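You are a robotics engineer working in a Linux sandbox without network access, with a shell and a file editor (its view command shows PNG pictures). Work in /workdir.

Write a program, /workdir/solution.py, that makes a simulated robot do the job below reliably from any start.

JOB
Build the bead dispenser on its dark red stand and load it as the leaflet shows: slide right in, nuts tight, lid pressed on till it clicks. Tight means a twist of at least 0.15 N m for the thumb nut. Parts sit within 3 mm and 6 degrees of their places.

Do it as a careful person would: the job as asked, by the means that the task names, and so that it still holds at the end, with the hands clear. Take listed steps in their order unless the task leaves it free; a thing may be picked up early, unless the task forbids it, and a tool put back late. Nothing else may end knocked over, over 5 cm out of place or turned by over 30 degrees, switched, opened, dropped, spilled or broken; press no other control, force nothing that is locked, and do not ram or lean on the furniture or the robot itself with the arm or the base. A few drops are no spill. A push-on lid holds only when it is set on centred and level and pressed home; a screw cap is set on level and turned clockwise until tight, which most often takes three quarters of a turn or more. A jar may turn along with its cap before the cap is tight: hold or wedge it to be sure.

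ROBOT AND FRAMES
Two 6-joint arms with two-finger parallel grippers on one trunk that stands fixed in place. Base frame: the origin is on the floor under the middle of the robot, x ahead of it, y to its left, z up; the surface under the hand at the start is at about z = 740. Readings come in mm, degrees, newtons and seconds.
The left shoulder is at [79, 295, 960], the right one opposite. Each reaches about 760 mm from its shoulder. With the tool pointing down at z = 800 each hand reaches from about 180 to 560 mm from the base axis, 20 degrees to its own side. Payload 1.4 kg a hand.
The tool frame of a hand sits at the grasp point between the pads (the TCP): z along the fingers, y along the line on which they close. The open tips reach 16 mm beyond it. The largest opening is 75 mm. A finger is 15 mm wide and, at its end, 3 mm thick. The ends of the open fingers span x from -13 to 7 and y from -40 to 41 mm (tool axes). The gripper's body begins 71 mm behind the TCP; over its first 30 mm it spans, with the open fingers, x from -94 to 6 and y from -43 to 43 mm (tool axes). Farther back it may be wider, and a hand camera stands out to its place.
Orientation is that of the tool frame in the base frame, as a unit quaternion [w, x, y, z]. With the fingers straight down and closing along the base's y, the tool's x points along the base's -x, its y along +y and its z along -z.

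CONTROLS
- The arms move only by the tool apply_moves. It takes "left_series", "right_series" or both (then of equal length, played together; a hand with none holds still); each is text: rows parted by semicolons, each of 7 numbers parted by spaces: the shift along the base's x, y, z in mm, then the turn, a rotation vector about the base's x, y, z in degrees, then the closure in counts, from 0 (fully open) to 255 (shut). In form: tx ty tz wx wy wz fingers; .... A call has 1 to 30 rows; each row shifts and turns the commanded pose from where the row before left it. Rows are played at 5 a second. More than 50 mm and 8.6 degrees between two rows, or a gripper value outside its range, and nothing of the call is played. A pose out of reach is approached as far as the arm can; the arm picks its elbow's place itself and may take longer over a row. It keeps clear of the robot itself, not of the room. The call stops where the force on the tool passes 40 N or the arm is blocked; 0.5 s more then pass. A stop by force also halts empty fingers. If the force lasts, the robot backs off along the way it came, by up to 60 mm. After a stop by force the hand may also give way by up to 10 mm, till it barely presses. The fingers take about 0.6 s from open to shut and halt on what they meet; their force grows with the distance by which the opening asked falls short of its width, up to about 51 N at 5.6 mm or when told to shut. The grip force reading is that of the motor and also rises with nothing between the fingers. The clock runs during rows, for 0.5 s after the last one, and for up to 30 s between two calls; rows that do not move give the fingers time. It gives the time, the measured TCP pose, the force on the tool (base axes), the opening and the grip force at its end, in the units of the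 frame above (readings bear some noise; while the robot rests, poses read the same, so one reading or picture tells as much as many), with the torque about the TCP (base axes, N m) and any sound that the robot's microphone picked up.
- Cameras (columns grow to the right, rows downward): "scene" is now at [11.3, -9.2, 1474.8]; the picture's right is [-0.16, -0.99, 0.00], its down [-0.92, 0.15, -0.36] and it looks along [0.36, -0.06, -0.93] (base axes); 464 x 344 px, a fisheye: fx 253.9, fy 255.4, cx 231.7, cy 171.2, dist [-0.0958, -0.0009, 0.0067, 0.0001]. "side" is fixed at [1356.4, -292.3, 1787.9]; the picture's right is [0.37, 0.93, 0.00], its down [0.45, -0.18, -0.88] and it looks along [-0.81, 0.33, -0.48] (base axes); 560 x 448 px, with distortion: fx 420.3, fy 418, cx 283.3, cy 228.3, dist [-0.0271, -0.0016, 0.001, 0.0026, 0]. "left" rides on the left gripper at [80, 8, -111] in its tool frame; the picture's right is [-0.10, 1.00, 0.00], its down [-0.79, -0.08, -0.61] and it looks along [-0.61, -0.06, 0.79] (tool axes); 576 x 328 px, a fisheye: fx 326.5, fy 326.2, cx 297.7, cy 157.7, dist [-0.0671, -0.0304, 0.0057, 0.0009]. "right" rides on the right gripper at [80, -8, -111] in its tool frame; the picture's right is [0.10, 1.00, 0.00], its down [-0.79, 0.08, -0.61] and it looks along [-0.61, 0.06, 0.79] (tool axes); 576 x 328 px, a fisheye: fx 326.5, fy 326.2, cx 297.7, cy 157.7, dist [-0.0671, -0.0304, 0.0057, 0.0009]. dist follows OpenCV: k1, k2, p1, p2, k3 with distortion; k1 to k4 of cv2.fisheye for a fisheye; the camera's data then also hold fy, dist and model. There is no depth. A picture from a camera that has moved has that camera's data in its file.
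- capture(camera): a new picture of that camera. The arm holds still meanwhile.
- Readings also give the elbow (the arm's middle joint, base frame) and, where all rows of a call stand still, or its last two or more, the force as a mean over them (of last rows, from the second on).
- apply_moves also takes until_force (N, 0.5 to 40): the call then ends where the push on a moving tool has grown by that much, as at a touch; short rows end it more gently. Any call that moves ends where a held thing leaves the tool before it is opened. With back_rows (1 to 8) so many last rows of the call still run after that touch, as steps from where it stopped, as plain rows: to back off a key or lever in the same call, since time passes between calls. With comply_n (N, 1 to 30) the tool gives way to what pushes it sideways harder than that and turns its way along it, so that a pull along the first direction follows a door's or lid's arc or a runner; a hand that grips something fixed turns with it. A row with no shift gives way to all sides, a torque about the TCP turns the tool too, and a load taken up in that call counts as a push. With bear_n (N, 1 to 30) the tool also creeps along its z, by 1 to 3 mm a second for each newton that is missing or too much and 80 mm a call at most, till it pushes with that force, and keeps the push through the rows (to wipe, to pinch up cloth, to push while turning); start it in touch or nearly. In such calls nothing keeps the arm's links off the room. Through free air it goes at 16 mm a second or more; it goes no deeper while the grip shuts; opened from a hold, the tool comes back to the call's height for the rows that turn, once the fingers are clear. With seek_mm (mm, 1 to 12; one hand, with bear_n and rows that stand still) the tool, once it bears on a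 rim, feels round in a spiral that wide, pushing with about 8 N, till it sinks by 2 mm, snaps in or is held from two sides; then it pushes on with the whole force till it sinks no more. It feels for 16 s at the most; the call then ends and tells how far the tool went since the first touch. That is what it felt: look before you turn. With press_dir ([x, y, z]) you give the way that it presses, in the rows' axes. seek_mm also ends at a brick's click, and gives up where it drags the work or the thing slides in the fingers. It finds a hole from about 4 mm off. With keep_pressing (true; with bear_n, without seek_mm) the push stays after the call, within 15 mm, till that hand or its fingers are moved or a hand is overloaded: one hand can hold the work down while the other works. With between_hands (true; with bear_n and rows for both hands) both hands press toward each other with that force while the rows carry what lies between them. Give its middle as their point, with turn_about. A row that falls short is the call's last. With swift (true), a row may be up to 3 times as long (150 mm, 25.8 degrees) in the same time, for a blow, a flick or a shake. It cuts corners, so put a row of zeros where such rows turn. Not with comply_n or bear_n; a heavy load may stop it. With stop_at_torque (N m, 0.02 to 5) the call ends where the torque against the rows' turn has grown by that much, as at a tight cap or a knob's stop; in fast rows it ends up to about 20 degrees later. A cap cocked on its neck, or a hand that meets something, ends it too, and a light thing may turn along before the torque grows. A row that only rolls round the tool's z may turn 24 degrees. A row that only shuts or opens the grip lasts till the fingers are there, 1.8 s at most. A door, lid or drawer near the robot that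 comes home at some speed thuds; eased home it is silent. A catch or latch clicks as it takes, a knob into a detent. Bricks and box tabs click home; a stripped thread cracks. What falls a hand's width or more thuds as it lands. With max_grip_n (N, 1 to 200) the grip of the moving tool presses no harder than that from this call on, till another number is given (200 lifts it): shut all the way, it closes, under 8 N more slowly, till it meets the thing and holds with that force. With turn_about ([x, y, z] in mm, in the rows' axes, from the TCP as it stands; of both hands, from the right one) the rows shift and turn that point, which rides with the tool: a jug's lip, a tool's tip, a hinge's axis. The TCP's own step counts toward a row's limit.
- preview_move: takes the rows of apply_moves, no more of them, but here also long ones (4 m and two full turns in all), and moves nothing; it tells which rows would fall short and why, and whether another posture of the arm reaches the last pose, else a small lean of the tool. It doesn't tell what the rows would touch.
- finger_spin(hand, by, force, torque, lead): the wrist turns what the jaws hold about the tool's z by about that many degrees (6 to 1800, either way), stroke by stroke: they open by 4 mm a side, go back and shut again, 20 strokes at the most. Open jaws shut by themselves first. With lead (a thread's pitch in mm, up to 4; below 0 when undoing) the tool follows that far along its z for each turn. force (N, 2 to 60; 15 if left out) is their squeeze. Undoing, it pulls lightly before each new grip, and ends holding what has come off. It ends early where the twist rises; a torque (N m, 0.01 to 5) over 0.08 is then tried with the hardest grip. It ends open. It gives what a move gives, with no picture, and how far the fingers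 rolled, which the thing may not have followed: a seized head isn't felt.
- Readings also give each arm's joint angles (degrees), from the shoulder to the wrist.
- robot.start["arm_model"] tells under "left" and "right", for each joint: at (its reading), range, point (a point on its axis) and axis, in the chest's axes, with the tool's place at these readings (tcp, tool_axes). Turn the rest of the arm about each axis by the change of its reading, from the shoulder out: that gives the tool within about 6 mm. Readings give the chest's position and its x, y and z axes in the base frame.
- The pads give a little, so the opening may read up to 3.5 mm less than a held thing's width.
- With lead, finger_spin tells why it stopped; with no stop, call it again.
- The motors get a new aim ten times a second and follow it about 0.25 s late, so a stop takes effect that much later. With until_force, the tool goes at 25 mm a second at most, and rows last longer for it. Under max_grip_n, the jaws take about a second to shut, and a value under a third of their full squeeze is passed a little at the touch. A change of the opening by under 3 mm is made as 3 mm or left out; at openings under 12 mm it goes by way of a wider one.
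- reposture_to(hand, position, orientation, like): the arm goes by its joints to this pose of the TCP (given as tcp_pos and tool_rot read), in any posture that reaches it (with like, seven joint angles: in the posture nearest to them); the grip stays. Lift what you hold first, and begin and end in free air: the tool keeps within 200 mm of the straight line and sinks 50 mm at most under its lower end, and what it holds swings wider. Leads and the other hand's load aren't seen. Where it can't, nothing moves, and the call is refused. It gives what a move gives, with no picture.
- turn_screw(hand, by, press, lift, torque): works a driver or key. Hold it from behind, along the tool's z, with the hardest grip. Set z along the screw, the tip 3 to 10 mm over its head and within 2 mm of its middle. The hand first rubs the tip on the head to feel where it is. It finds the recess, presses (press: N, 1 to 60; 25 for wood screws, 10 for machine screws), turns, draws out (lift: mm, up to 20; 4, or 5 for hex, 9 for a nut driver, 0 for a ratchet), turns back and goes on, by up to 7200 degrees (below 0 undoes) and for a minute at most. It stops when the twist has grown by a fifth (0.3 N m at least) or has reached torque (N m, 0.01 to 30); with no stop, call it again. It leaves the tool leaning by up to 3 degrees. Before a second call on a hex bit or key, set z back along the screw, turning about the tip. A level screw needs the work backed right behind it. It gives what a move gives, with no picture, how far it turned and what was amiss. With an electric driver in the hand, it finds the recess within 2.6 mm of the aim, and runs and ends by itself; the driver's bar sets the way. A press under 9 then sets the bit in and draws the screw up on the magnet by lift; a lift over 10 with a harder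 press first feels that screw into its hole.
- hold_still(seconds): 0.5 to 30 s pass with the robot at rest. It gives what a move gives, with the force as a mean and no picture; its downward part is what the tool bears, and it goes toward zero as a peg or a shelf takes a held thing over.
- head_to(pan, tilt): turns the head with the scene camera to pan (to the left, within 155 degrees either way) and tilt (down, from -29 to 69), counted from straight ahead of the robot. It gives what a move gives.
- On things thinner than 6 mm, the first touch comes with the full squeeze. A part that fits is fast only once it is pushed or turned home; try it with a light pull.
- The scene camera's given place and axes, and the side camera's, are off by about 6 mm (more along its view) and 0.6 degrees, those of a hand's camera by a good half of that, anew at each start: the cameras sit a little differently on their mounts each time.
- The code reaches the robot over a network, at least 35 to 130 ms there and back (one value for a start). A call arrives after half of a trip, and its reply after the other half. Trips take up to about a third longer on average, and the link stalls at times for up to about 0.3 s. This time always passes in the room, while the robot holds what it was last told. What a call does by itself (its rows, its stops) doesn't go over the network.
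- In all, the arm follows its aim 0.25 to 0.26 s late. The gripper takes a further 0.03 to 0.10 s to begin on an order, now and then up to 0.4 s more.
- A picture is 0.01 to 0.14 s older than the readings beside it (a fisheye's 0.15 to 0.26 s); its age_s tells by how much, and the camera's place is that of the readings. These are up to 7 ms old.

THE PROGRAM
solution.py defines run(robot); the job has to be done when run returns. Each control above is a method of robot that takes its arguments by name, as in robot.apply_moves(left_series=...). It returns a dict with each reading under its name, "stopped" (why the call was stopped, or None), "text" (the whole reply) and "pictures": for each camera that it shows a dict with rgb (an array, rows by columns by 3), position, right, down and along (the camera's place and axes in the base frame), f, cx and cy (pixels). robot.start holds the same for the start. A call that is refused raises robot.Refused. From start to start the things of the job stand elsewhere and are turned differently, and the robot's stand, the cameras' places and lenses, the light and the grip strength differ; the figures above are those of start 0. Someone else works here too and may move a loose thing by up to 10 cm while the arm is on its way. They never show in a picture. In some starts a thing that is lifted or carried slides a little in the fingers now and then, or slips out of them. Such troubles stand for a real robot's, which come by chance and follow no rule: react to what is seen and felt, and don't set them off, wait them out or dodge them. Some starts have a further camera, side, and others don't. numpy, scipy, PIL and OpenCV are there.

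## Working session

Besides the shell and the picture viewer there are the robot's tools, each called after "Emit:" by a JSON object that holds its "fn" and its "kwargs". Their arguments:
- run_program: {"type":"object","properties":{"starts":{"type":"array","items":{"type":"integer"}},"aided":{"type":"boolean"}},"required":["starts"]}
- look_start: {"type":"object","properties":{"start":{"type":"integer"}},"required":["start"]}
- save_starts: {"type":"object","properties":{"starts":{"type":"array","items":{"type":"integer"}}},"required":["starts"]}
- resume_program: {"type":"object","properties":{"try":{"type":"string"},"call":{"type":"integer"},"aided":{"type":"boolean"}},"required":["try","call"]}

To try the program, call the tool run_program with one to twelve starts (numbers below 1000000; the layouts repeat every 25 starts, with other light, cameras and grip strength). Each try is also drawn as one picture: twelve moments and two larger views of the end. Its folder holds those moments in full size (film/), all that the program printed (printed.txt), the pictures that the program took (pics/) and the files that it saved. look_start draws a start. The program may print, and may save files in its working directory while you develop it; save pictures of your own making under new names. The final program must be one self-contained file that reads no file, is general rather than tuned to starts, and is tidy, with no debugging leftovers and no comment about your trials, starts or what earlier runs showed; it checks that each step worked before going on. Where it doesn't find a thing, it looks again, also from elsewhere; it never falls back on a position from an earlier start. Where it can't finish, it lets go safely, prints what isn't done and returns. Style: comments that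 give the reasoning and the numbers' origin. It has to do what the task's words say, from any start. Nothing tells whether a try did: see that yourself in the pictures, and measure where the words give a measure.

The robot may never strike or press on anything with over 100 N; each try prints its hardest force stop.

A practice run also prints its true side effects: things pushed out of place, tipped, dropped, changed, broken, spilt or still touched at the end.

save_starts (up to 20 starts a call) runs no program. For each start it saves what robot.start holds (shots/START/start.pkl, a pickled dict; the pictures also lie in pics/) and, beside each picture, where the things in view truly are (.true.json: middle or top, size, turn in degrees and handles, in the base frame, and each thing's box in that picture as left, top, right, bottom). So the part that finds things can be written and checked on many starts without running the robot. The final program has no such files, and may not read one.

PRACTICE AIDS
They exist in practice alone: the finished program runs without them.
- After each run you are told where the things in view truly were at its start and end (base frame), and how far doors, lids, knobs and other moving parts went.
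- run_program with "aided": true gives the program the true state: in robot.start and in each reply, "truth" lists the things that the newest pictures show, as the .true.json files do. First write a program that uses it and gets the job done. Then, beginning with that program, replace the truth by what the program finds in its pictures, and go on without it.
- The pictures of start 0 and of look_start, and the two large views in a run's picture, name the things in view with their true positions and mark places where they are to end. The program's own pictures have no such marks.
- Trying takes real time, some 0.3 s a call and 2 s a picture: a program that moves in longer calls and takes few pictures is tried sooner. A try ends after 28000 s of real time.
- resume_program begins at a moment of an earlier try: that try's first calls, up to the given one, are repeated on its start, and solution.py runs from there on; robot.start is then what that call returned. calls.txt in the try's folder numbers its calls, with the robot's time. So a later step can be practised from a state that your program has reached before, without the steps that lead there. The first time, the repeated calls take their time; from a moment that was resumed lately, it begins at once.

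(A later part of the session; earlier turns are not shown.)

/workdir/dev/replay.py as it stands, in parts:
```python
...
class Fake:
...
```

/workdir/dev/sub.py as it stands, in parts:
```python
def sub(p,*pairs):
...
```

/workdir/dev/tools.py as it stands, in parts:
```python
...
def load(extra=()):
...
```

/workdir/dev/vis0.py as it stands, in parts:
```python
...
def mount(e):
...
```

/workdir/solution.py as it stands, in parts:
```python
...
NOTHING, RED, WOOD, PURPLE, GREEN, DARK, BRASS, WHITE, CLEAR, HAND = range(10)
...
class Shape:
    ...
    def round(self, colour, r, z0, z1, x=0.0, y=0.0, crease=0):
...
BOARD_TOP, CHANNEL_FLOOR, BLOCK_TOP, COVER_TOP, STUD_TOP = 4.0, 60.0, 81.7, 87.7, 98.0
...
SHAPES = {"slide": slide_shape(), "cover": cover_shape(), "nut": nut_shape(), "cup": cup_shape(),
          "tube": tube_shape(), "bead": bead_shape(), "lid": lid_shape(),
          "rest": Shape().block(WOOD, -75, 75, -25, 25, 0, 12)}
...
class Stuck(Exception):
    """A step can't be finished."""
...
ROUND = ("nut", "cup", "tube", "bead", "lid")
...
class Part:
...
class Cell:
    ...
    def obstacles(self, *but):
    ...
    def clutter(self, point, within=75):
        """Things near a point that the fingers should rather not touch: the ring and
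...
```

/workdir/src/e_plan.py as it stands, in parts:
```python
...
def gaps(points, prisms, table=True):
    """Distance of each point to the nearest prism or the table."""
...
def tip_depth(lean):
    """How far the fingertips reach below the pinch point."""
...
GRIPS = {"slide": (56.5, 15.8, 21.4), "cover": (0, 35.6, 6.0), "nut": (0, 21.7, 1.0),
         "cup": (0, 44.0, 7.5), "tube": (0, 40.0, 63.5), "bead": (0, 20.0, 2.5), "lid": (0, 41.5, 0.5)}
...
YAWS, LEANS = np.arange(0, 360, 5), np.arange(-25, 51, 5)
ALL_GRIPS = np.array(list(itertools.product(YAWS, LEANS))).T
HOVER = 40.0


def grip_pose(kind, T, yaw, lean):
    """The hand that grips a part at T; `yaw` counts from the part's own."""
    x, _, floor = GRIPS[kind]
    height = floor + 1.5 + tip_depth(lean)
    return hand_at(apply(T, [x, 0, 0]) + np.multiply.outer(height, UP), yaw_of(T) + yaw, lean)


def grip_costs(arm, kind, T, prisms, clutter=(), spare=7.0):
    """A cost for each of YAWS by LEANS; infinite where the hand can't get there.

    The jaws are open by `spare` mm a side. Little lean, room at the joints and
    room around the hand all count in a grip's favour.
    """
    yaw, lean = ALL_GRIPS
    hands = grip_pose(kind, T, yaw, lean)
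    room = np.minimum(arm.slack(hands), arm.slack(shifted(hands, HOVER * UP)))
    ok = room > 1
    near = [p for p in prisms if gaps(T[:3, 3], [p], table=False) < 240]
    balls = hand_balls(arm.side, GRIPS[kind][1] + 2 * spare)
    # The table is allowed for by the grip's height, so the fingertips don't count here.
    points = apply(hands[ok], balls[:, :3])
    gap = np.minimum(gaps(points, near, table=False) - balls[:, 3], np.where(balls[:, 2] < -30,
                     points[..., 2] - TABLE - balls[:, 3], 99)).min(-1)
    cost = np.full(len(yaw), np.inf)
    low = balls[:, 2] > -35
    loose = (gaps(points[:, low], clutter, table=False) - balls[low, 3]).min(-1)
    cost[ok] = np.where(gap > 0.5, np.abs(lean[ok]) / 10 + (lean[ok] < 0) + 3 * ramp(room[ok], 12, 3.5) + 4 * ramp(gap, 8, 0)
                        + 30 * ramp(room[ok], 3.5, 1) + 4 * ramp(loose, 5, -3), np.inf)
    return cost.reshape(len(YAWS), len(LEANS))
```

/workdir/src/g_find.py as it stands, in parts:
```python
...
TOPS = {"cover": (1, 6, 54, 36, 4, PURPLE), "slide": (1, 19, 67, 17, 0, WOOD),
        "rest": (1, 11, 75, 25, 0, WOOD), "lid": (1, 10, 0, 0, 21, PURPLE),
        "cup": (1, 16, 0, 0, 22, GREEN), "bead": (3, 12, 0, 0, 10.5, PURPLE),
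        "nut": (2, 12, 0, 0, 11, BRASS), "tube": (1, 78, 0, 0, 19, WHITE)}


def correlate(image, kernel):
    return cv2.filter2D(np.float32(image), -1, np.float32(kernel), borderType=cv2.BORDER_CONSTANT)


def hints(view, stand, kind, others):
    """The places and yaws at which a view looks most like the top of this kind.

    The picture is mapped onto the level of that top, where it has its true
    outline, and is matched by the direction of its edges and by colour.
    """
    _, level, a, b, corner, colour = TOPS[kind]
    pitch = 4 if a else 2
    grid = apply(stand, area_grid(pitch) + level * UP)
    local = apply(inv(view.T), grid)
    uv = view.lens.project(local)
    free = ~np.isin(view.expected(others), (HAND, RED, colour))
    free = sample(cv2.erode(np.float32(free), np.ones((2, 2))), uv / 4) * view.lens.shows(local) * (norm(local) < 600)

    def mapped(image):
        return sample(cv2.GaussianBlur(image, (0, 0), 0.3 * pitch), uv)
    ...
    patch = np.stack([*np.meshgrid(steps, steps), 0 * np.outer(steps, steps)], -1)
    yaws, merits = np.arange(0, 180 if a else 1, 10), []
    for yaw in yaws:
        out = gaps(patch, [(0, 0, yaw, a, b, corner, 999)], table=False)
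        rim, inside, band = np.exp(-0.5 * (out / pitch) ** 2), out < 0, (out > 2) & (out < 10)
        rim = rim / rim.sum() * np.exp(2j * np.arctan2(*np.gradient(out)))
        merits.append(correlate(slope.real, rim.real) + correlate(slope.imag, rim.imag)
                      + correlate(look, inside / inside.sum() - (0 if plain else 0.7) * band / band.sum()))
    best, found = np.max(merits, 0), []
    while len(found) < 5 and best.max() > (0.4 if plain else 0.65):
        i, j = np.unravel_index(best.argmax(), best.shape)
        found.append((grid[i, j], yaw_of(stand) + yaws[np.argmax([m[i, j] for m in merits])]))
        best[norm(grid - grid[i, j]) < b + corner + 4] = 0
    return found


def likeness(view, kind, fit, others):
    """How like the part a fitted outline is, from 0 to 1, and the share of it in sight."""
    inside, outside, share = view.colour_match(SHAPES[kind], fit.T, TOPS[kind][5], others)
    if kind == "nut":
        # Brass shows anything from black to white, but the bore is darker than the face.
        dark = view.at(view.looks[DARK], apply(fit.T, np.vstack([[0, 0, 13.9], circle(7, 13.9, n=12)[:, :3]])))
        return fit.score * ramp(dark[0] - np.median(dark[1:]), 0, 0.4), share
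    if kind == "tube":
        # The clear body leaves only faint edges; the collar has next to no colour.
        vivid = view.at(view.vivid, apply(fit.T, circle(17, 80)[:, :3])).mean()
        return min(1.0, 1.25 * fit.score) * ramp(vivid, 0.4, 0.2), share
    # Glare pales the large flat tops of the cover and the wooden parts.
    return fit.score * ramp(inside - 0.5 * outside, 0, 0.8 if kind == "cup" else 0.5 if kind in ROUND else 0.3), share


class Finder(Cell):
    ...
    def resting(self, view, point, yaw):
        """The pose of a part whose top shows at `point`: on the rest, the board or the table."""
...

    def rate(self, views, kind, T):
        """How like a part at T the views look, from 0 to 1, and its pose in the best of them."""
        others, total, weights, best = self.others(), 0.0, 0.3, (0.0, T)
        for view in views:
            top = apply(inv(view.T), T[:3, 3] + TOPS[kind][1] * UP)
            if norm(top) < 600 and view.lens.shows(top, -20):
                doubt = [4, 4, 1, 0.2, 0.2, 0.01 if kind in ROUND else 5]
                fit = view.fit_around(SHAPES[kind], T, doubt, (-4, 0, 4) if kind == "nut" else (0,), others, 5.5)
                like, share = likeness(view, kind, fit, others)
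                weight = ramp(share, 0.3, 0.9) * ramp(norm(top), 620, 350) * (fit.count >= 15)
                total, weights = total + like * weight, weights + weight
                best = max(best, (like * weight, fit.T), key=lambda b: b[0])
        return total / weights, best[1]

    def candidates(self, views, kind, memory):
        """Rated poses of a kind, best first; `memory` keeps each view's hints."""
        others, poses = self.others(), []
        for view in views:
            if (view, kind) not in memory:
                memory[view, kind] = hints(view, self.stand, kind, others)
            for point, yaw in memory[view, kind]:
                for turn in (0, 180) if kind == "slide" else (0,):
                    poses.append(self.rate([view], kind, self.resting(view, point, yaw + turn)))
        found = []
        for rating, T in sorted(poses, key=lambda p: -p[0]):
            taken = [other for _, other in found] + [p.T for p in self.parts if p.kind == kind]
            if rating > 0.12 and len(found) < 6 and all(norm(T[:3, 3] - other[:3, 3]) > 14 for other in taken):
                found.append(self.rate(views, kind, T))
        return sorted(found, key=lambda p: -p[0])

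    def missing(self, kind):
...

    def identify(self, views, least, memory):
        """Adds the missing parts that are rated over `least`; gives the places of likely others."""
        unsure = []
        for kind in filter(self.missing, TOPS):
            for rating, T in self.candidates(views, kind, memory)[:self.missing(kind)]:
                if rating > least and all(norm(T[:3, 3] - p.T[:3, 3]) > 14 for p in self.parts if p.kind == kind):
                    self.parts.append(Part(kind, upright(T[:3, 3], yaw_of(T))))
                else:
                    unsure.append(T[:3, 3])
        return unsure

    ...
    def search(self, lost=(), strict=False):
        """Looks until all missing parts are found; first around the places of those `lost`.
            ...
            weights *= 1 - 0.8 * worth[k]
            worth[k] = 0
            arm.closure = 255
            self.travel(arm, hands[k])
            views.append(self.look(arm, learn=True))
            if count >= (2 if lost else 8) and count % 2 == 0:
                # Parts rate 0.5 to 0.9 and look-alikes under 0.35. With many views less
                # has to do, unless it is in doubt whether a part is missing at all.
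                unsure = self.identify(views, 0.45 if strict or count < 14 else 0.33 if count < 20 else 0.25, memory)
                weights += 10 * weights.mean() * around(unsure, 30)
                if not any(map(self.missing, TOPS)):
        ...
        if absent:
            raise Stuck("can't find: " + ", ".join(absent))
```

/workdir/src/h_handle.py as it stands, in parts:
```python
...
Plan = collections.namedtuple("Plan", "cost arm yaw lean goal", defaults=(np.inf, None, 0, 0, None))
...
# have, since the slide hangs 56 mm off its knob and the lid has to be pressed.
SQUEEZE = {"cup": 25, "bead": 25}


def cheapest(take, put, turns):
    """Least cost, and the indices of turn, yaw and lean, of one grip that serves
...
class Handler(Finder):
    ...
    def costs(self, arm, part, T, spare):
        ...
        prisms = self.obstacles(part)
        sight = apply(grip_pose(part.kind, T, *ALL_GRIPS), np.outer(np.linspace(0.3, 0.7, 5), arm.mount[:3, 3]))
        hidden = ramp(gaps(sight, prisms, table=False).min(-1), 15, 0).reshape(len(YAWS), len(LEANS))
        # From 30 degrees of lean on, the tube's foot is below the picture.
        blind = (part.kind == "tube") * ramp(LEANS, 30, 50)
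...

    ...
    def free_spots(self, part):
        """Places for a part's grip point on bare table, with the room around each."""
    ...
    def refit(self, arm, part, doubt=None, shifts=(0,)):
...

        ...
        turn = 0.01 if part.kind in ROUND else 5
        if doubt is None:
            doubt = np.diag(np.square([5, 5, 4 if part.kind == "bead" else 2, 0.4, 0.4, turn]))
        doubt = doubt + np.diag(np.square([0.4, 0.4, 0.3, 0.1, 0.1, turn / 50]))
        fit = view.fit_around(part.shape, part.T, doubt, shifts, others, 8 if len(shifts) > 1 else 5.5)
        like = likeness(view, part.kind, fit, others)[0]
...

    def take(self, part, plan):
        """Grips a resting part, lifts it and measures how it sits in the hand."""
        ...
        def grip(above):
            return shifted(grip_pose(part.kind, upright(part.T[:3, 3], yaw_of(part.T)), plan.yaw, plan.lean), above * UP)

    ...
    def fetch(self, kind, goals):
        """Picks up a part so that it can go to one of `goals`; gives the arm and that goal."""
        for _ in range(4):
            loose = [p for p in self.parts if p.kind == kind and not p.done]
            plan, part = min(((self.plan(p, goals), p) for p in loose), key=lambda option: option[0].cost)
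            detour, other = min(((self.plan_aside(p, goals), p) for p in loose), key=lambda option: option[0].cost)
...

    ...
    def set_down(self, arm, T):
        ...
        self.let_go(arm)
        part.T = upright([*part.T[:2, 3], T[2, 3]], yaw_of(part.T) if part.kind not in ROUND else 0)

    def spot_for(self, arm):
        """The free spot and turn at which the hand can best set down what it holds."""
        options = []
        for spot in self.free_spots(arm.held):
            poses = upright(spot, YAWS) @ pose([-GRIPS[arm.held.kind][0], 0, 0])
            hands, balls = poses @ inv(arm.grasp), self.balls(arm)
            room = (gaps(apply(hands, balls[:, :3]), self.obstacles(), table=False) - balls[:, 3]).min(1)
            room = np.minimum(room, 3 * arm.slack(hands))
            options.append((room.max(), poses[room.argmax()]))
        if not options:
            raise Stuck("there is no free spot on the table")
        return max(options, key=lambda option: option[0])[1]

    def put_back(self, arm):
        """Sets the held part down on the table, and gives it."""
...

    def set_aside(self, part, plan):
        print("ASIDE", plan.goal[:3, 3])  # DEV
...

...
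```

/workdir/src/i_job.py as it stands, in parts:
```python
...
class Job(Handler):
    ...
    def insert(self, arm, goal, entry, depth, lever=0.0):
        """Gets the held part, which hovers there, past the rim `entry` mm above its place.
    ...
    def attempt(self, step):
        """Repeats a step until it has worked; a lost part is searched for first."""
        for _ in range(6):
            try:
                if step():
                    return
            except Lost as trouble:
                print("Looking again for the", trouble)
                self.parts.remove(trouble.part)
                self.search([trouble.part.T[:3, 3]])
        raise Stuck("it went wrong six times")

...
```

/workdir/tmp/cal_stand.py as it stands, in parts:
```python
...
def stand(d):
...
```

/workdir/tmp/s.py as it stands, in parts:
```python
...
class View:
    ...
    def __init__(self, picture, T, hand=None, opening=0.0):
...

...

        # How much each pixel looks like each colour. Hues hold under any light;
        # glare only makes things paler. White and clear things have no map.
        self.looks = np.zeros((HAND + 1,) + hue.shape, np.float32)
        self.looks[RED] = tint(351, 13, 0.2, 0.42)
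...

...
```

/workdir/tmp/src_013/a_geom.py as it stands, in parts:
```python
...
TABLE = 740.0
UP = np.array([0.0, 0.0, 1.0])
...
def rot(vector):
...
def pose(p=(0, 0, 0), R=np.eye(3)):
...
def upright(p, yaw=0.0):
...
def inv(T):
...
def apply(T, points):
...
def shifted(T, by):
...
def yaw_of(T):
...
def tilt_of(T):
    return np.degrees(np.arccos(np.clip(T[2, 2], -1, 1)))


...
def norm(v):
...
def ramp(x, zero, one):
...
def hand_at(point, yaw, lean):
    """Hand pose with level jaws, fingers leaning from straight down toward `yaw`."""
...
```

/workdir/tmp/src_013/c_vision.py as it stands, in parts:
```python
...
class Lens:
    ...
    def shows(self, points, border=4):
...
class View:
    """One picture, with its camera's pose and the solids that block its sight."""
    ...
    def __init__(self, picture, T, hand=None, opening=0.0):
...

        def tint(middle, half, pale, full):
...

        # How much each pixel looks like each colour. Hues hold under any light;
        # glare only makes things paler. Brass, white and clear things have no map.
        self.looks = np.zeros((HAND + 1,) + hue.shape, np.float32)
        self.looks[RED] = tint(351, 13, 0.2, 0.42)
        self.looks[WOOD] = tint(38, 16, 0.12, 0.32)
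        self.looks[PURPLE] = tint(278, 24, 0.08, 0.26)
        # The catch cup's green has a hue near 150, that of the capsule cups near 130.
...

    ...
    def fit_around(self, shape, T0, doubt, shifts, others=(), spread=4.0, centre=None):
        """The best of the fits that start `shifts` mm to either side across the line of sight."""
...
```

View /workdir/tmp/m.png

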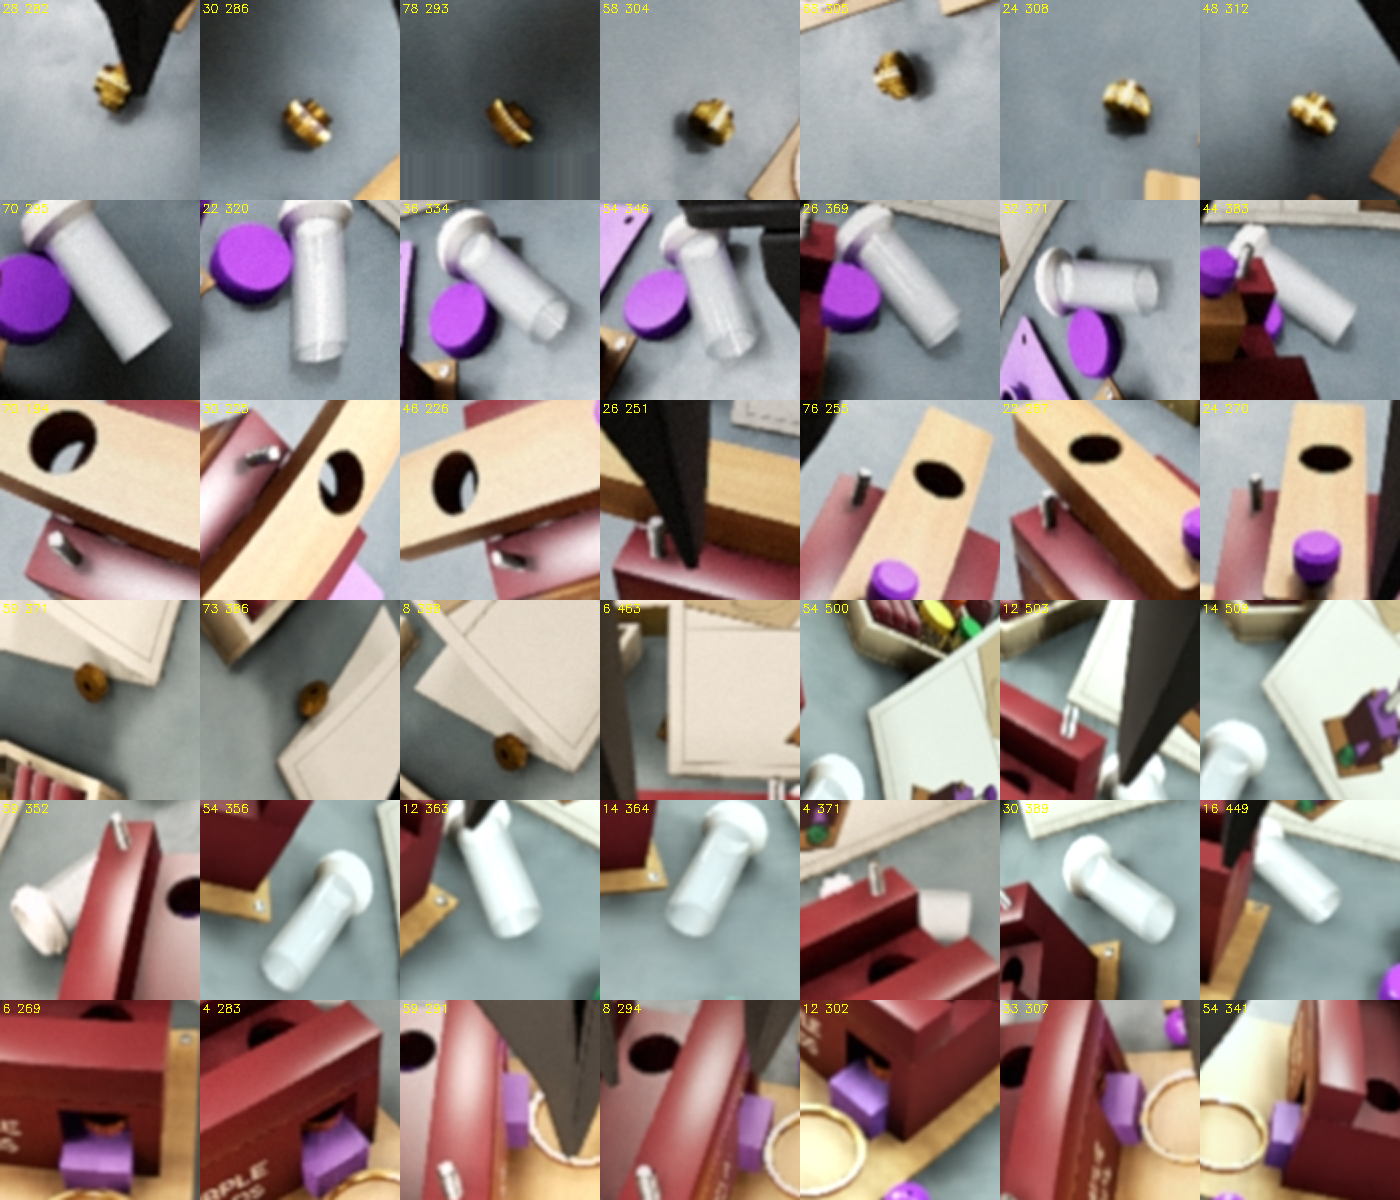

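```bash
cd /workdir/dev; cat > /tmp/e3.py <<'EOF'
from sub import sub
sub('c_vision.py',
('''        # glare only makes things paler. Brass, white and clear things have no map.
''','''        # glare only makes things paler. White and clear things have no map.
'''),
('''        self.looks[PURPLE] =''','''        self.looks[BRASS] = tint(42, 12, 0.3, 0.5)
        self.looks[PURPLE] ='''))
sub('e_plan.py',
('''ALL_GRIPS = np.array(list(itertools.product(YAWS, LEANS))).T
''',''),
('''    """The hand that grips a part at T; `yaw` counts from the part's own."""
    x, _, floor = GRIPS[kind]
    height = floor + 1.5 + tip_depth(lean)
    return hand_at(apply(T, [x, 0, 0]) + np.multiply.outer(height, UP), yaw_of(T) + yaw, lean)


def grip_costs(arm, kind, T, prisms, clutter=(), spare=7.0):
    """A cost for each of YAWS by LEANS; infinite where the hand can't get there.
''','''    """The hand that grips a part at T; `yaw` and `lean` count in the part's frame."""
    x, _, floor = GRIPS[kind]
    height = floor + 1.5 + tip_depth(np.clip(lean, -50, 50))
    return T @ hand_at([x, 0, 0] + np.multiply.outer(height, UP), yaw, lean)


def grip_costs(arm, kind, T, prisms, clutter=(), spare=7.0, leans=LEANS):
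    """A cost for each of YAWS by `leans`; infinite where the hand can't get there.
'''),
('''    yaw, lean = ALL_GRIPS
    hands = grip_pose(kind, T, yaw, lean)
    room =''','''    hands = grip_pose(kind, T, YAWS[:, None], leans)
    room ='''),
('''    # The table is allowed for by the grip's height, so the fingertips don't count here.
    points = apply(hands[ok], balls[:, :3])
    gap = np.minimum(gaps(points, near, table=False) - balls[:, 3], np.where(balls[:, 2] < -30,
                     points[..., 2] - TABLE - balls[:, 3], 99)).min(-1)
    cost = np.full(len(yaw), np.inf)
    low = balls[:, 2] > -35
    loose = (gaps(points[:, low], clutter, table=False) - balls[low, 3]).min(-1)
    cost[ok] = np.where(gap > 0.5, np.abs(lean[ok]) / 10 + (lean[ok] < 0) + 3 * ramp(room[ok], 12, 3.5) + 4 * ramp(gap, 8, 0)
                        + 30 * ramp(room[ok], 3.5, 1) + 4 * ramp(loose, 5, -3), np.inf)
    return cost.reshape(len(YAWS), len(LEANS))''','''    hands, room, tips = hands[ok], room[ok], balls[:, 2] > -35
    points = apply(hands, balls[:, :3])
    # On an upright part the grip's height already keeps the fingertips off the table.
    height = points[..., 2] - TABLE + tips * (9 if tilt_of(T) < 4 else 1)
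    gap = (np.minimum(gaps(points, near, table=False), height) - balls[:, 3]).min(-1)
    loose = (gaps(points[:, tips], clutter, table=False) - balls[tips, 3]).min(-1)
    cost = np.full(ok.shape, np.inf)
    cost[ok] = (np.where(gap > 0.5, 4 * ramp(gap, 8, 0), np.inf) + 4 * ramp(loose, 5, -3)
                + (180 - tilt_of(hands)) / 10 + (hands[:, 2, 0] > 0.04)
                + 3 * ramp(room, 12, 3.5) + 30 * ramp(room, 3.5, 1))
    return cost'''))
sub('a_geom.py',('np.clip(T[2, 2], -1, 1)','np.clip(T[..., 2, 2], -1, 1)'))
sub('g_find.py',
('''        "nut": (2, 12, 0, 0, 11, BRASS), "tube": (1, 78, 0, 0, 19, WHITE)}
''','''        "nut": (2, 12, 0, 0, 11, BRASS), "tube": (1, 78, 0, 0, 19, WHITE)}
# Only the tube and the nuts topple when they fall. Per kind: what it then shows from above,
# how far from its foot its middle is, and the turns and tilts (from its radii) to be tried.
TOPPLED = {"tube": ((1, 20, 38, 12, 3, WHITE), 41, (0, 180), (85,)),
           "nut": (TOPS["nut"], 8, range(0, 360, 30), (55, 90))}
'''),
('''def hints(view, stand, kind, others):
    """The places and yaws at which a view looks most like the top of this kind.
''','''def hints(view, stand, top, others, within=999):
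    """The places and yaws, `within` mm of the stand, at which a view looks most like `top`.
'''),
('''    _, level, a, b, corner, colour = TOPS[kind]
''','''    _, level, a, b, corner, colour = top
'''),
('''    best, found = np.max(merits, 0), []
''','''    best, found = np.max(merits, 0) * (norm(grid - stand[:3, 3]) < within), []
'''),
('''    if kind == "nut":
        # Brass shows''','''    if kind == "nut" and tilt_of(fit.T) < 30:
        # Brass shows'''),
('''    def rate(self, views, kind, T):
        """How like a part at T the views look, from 0 to 1, and its pose in the best of them."""
        others, total, weights, best = self.others(), 0.0, 0.3, (0.0, T)
        for view in views:
            top = apply(inv(view.T), T[:3, 3] + TOPS[kind][1] * UP)
            if norm(top) < 600 and view.lens.shows(top, -20):
                doubt = [4, 4, 1, 0.2, 0.2, 0.01 if kind in ROUND else 5]
                fit = view.fit_around(SHAPES[kind], T, doubt, (-4, 0, 4) if kind == "nut" else (0,), others, 5.5)
''','''    def upright_poses(self, view, kind):
        """The poses that a view hints at for a part that stands on the table."""
        return [self.resting(view, point, yaw + turn) for point, yaw in hints(view, self.stand, TOPS[kind], self.others())
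                for turn in ((0, 180) if kind == "slide" else (0,))]

    def fallen_poses(self, view, kind):
        """The poses that a view hints at for a part that has fallen on the stand, or on its side."""
        deck = shifted(self.stand, (BLOCK_TOP if kind in ("slide", "cover") else COVER_TOP) * UP)
        poses = [upright([*point[:2], deck[2, 3]], yaw + turn) for point, yaw in hints(view, deck, TOPS[kind], [], 90)
                 for turn in ((0, 180) if kind == "slide" else (0,))]
        if kind in TOPPLED:
            top, middle, turns, tilts = TOPPLED[kind]
            poses += [upright(point - 2 * UP, yaw + turn) @ pose(R=rot([0, tilt, 0])) @ pose(-middle * UP)
                      for point, yaw in hints(view, self.stand, top, self.others()) for turn in turns for tilt in tilts]
        return poses

    def rate(self, views, kind, T, fallen):
        """How like a part at T the views look, from 0 to 1, and its pose in the best of them."""
        others, total, weights, best = self.others(), 0.0, 0.3, (0.0, T)
        doubt = [5, 5, 4, 6, 6, 8] if fallen else [4, 4, 1, 0.2, 0.2, 0.01 if kind in ROUND else 5]
        for view in views:
            top = apply(inv(view.T) @ T, TOPS[kind][1] * UP)
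            if norm(top) < 600 and view.lens.shows(top, -20):
                shifts = (-4, 0, 4) if kind == "nut" and not fallen else (0,)
                fit = view.fit_around(SHAPES[kind], T, doubt, shifts, others, 5.5)
'''),
('''    def candidates(self, views, kind, memory):
        """Rated poses of a kind, best first; `memory` keeps each view's hints."""
        others, poses = self.others(), []
        for view in views:
            if (view, kind) not in memory:
                memory[view, kind] = hints(view, self.stand, kind, others)
            for point, yaw in memory[view, kind]:
                for turn in (0, 180) if kind == "slide" else (0,):
                    poses.append(self.rate([view], kind, self.resting(view, point, yaw + turn)))
        found = []
        for rating, T in sorted(poses, key=lambda p: -p[0]):
            taken = [other for _, other in found] + [p.T for p in self.parts if p.kind == kind]
            if rating > 0.12 and len(found) < 6 and all(norm(T[:3, 3] - other[:3, 3]) > 14 for other in taken):
                found.append(self.rate(views, kind, T))
        return sorted(found, key=lambda p: -p[0])
''','''    def candidates(self, views, kind, memory, fallen):
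        """Rated poses of a kind; `memory` keeps what each view alone makes of its hints."""
        for view in views:
            if (view, kind, fallen) not in memory:
                poses = self.fallen_poses(view, kind) if fallen else self.upright_poses(view, kind)
                memory[view, kind, fallen] = [self.rate([view], kind, T, fallen) for T in poses]
        found = []
        for rating, T in sorted((p for view in views for p in memory[view, kind, fallen]), key=lambda p: -p[0]):
            taken = [other for _, other in found] + [p.T for p in self.parts if p.kind == kind]
            if rating > 0.12 and len(found) < 6 and all(norm(T[:3, 3] - other[:3, 3]) > 14 for other in taken):
                found.append(self.rate(views, kind, T, fallen))
        return found
'''),
('''    def identify(self, views, least, memory):
''','''    def identify(self, views, least, memory, fallen):
'''),
('''            for rating, T in self.candidates(views, kind, memory)[:self.missing(kind)]:
                if rating > least and all(norm(T[:3, 3] - p.T[:3, 3]) > 14 for p in self.parts if p.kind == kind):
                    self.parts.append(Part(kind, upright(T[:3, 3], yaw_of(T))))
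''','''            found = self.candidates(views, kind, memory, False)
            if fallen and kind != "rest":
                found += self.candidates(views, kind, memory, True)
            print("  cand", kind, [(round(r, 2), T[:3, 3].round(), round(tilt_of(T))) for r, T in sorted(found, key=lambda p: -p[0])[:3]])  # DEV
            for rating, T in sorted(found, key=lambda p: -p[0])[:self.missing(kind)]:
                if rating > least and all(norm(T[:3, 3] - p.T[:3, 3]) > 14 for p in self.parts if p.kind == kind):
                    self.parts.append(Part(kind, levelled(kind, T)))
'''),
('0.33 if count < 20 else 0.25, memory)','0.33 if count < 20 else 0.25, memory, bool(lost))'))
sub('e_plan.py',
('''def grip_pose(kind''','''def levelled(kind, T):
    """A part's pose without its tilt, unless that is more than a fit's error of 4 degrees."""
    return T if tilt_of(T) > 4 and kind != "bead" else upright(T[:3, 3], yaw_of(T))


def grip_pose(kind'''))
sub('h_handle.py',
('''        sight = apply(grip_pose(part.kind, T, *ALL_GRIPS), np.outer(np.linspace(0.3, 0.7, 5), arm.mount[:3, 3]))
        hidden = ramp(gaps(sight, prisms, table=False).min(-1), 15, 0).reshape(len(YAWS), len(LEANS))
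''','''        sight = apply(grip_pose(part.kind, T, YAWS[:, None], LEANS), np.outer(np.linspace(0.3, 0.7, 5), arm.mount[:3, 3]))
        hidden = ramp(gaps(sight, prisms, table=False).min(-1), 15, 0)
'''),
('''        if doubt is None:
            doubt = np.diag(np.square([5, 5, 4 if part.kind == "bead" else 2, 0.4, 0.4, turn]))
''','''        if doubt is None:
            flat = tilt_of(part.T) < 4 and part.T[2, 3] < TABLE + 15
            doubt = np.diag(np.square([5, 5, 4 if part.kind == "bead" else 2, 0.4, 0.4, turn] if flat else [5, 5, 4, 4, 4, 5]))
'''),
('grip_pose(part.kind, upright(part.T[:3, 3], yaw_of(part.T)), plan.yaw, plan.lean)','grip_pose(part.kind, levelled(part.kind, part.T), plan.yaw, plan.lean)'),
('''        for _ in range(4):
            loose = [p for p in self.parts if p.kind == kind and not p.done]
''','''        for _ in range(6):
            loose = [p for p in self.parts if p.kind == kind and not p.done]
            if all(tilt_of(p.T) > 30 for p in loose):
                self.stand_up(loose[0])
                continue
            loose = [p for p in loose if tilt_of(p.T) <= 30]
'''),
('''        part.T = upright([*part.T[:2, 3], T[2, 3]], yaw_of(part.T) if part.kind not in ROUND else 0)
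''','''        part.T = upright([*part.T[:2, 3], TABLE], yaw_of(part.T) if part.kind not in ROUND else 0)
'''),
('''        """The free spot and turn at which the hand can best set down what it holds."""
        options = []
        for spot in self.free_spots(arm.held):
            poses = upright(spot, YAWS) @ pose([-GRIPS[arm.held.kind][0], 0, 0])
            hands, balls = poses @ inv(arm.grasp), self.balls(arm)
''','''        """The free spot and turn at which the hand can best set down what it holds.

        That is upright if the grip allows it, and as far above the table as the hand then needs.
        """
        (x, width, _), balls, options = GRIPS[arm.held.kind], self.balls(arm), []
        rest = pose([-x, 0, 0]) if 180 - tilt_of(arm.grasp) < MOST_LEAN + 5 else pose(width / 2 * UP, arm.held.T[:3, :3])
        lowest = (apply(rest @ inv(arm.grasp), balls[:, :3])[:, 2] - balls[:, 3])[balls[:, 2] < -35].min()
        for spot in self.free_spots(arm.held):
            poses = upright(spot + max(0, 5 - lowest) * UP, YAWS) @ rest
            hands = poses @ inv(arm.grasp)
'''),
('''    def set_aside(self''','''    def stand_up(self, part):
        """Takes a part that lies on its side, and swings the hand until it is upright.

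        Where no such grip is within reach, it is laid down nearer by for the next try.
        """
        leans, plan = np.arange(-140, 141, 5), Plan()
        # The farther the hand leans at the end, the higher it has to let go of a nut.
        ends = np.where((leans >= 10 - MOST_LEAN) & (leans <= MOST_LEAN), np.abs(leans) / 7, 30)
        for arm in self.arms.values():
            cost = ends + grip_costs(arm, part.kind, part.T, self.obstacles(part), self.clutter(part.T[:3, 3]), 7, leans)
            i, j = np.unravel_index(cost.argmin(), cost.shape)
            plan = min(plan, Plan(cost[i, j], arm, YAWS[i], leans[j]), key=lambda p: p.cost)
        if not plan.arm:
            raise Stuck(f"the {part.kind} lies on its side where no hand can take it")
        self.take(part, plan)
        self.look_again(self.put_back(plan.arm))

    def set_aside(self'''),
('''SQUEEZE = {"cup": 25, "bead": 25}
''','''SQUEEZE = {"cup": 25, "bead": 25}
# Leaning more than this, the camera would touch the table when the tube is stood up.
MOST_LEAN = 65
'''))
sub('g_find.py',('''            raise Stuck("can't find: " + ", ".join(absent))''','''            raise Stuck("can't find: " + ", ".join(absent))

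    def look_again(self, part):
        """Searches for a part, starting from where it was last."""
        self.parts.remove(part)
        self.search([part.T[:3, 3]])'''))
sub('i_job.py',('''                self.parts.remove(trouble.part)
                self.search([trouble.part.T[:3, 3]])
''','''                self.look_again(trouble.part)
'''))
EOF
PYTHONPATH=. python3 /tmp/e3.py; cd ..; ./build.sh dev; grep -n "ALL_GRIPS" src/*.py dev/*.py tmp/*.py | head; cat > dev/refind.py <<'EOF'
"""refind.py RUN kind nviews.. : old run's last search, re-rated with the current code."""
import sys,time; sys.path.insert(0,'/workdir/dev')
from replay import *
from hook import hooked
run=os.path.abspath(sys.argv[1]); V=[]
m=types.ModuleType('sol'); exec(compile(open(run+'/solution.py').read(),'sol','exec'),m.__dict__)
fake=Fake(pickle.load(open(run+'/log.pkl','rb'))); m.time=types.SimpleNamespace(sleep=lambda t:0,process_time=lambda:0)
J=[None]; init=m.View.__init__
def i2(s,p,*a,**k): init(s,p,*a,**k); s.picture=p
m.View.__init__=i2
ident=m.Finder.identify
def id2(s,views,*a): J[0]=s; V[:]=views; return ident(s,views,*a)
m.Finder.identify=id2; os.chdir('/tmp')
try:
    with contextlib.redirect_stdout(io.StringIO()): m.run(fake)
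except End as e: print(e)
j=J[0]
pickle.dump(dict(stand=j.stand,parts=[(p.kind,p.T,p.done,p.shape is None) for p in j.parts],views=[(v.picture,v.T,v.hand,v.opening) for v in V]),open('/workdir/tmp/search_'+os.path.basename(run)+'.pkl','wb'))
EOF
python3 dev/refind.py runs/022_start4 & python3 dev/refind.py runs/023_start6; wait; python3 dev/refind.py runs/020_start11; ls tmp/search_*
```

```text
2182 solution.py
tmp/search_020_start11.pkl
tmp/search_022_start4.pkl
tmp/search_023_start6.pkl
```

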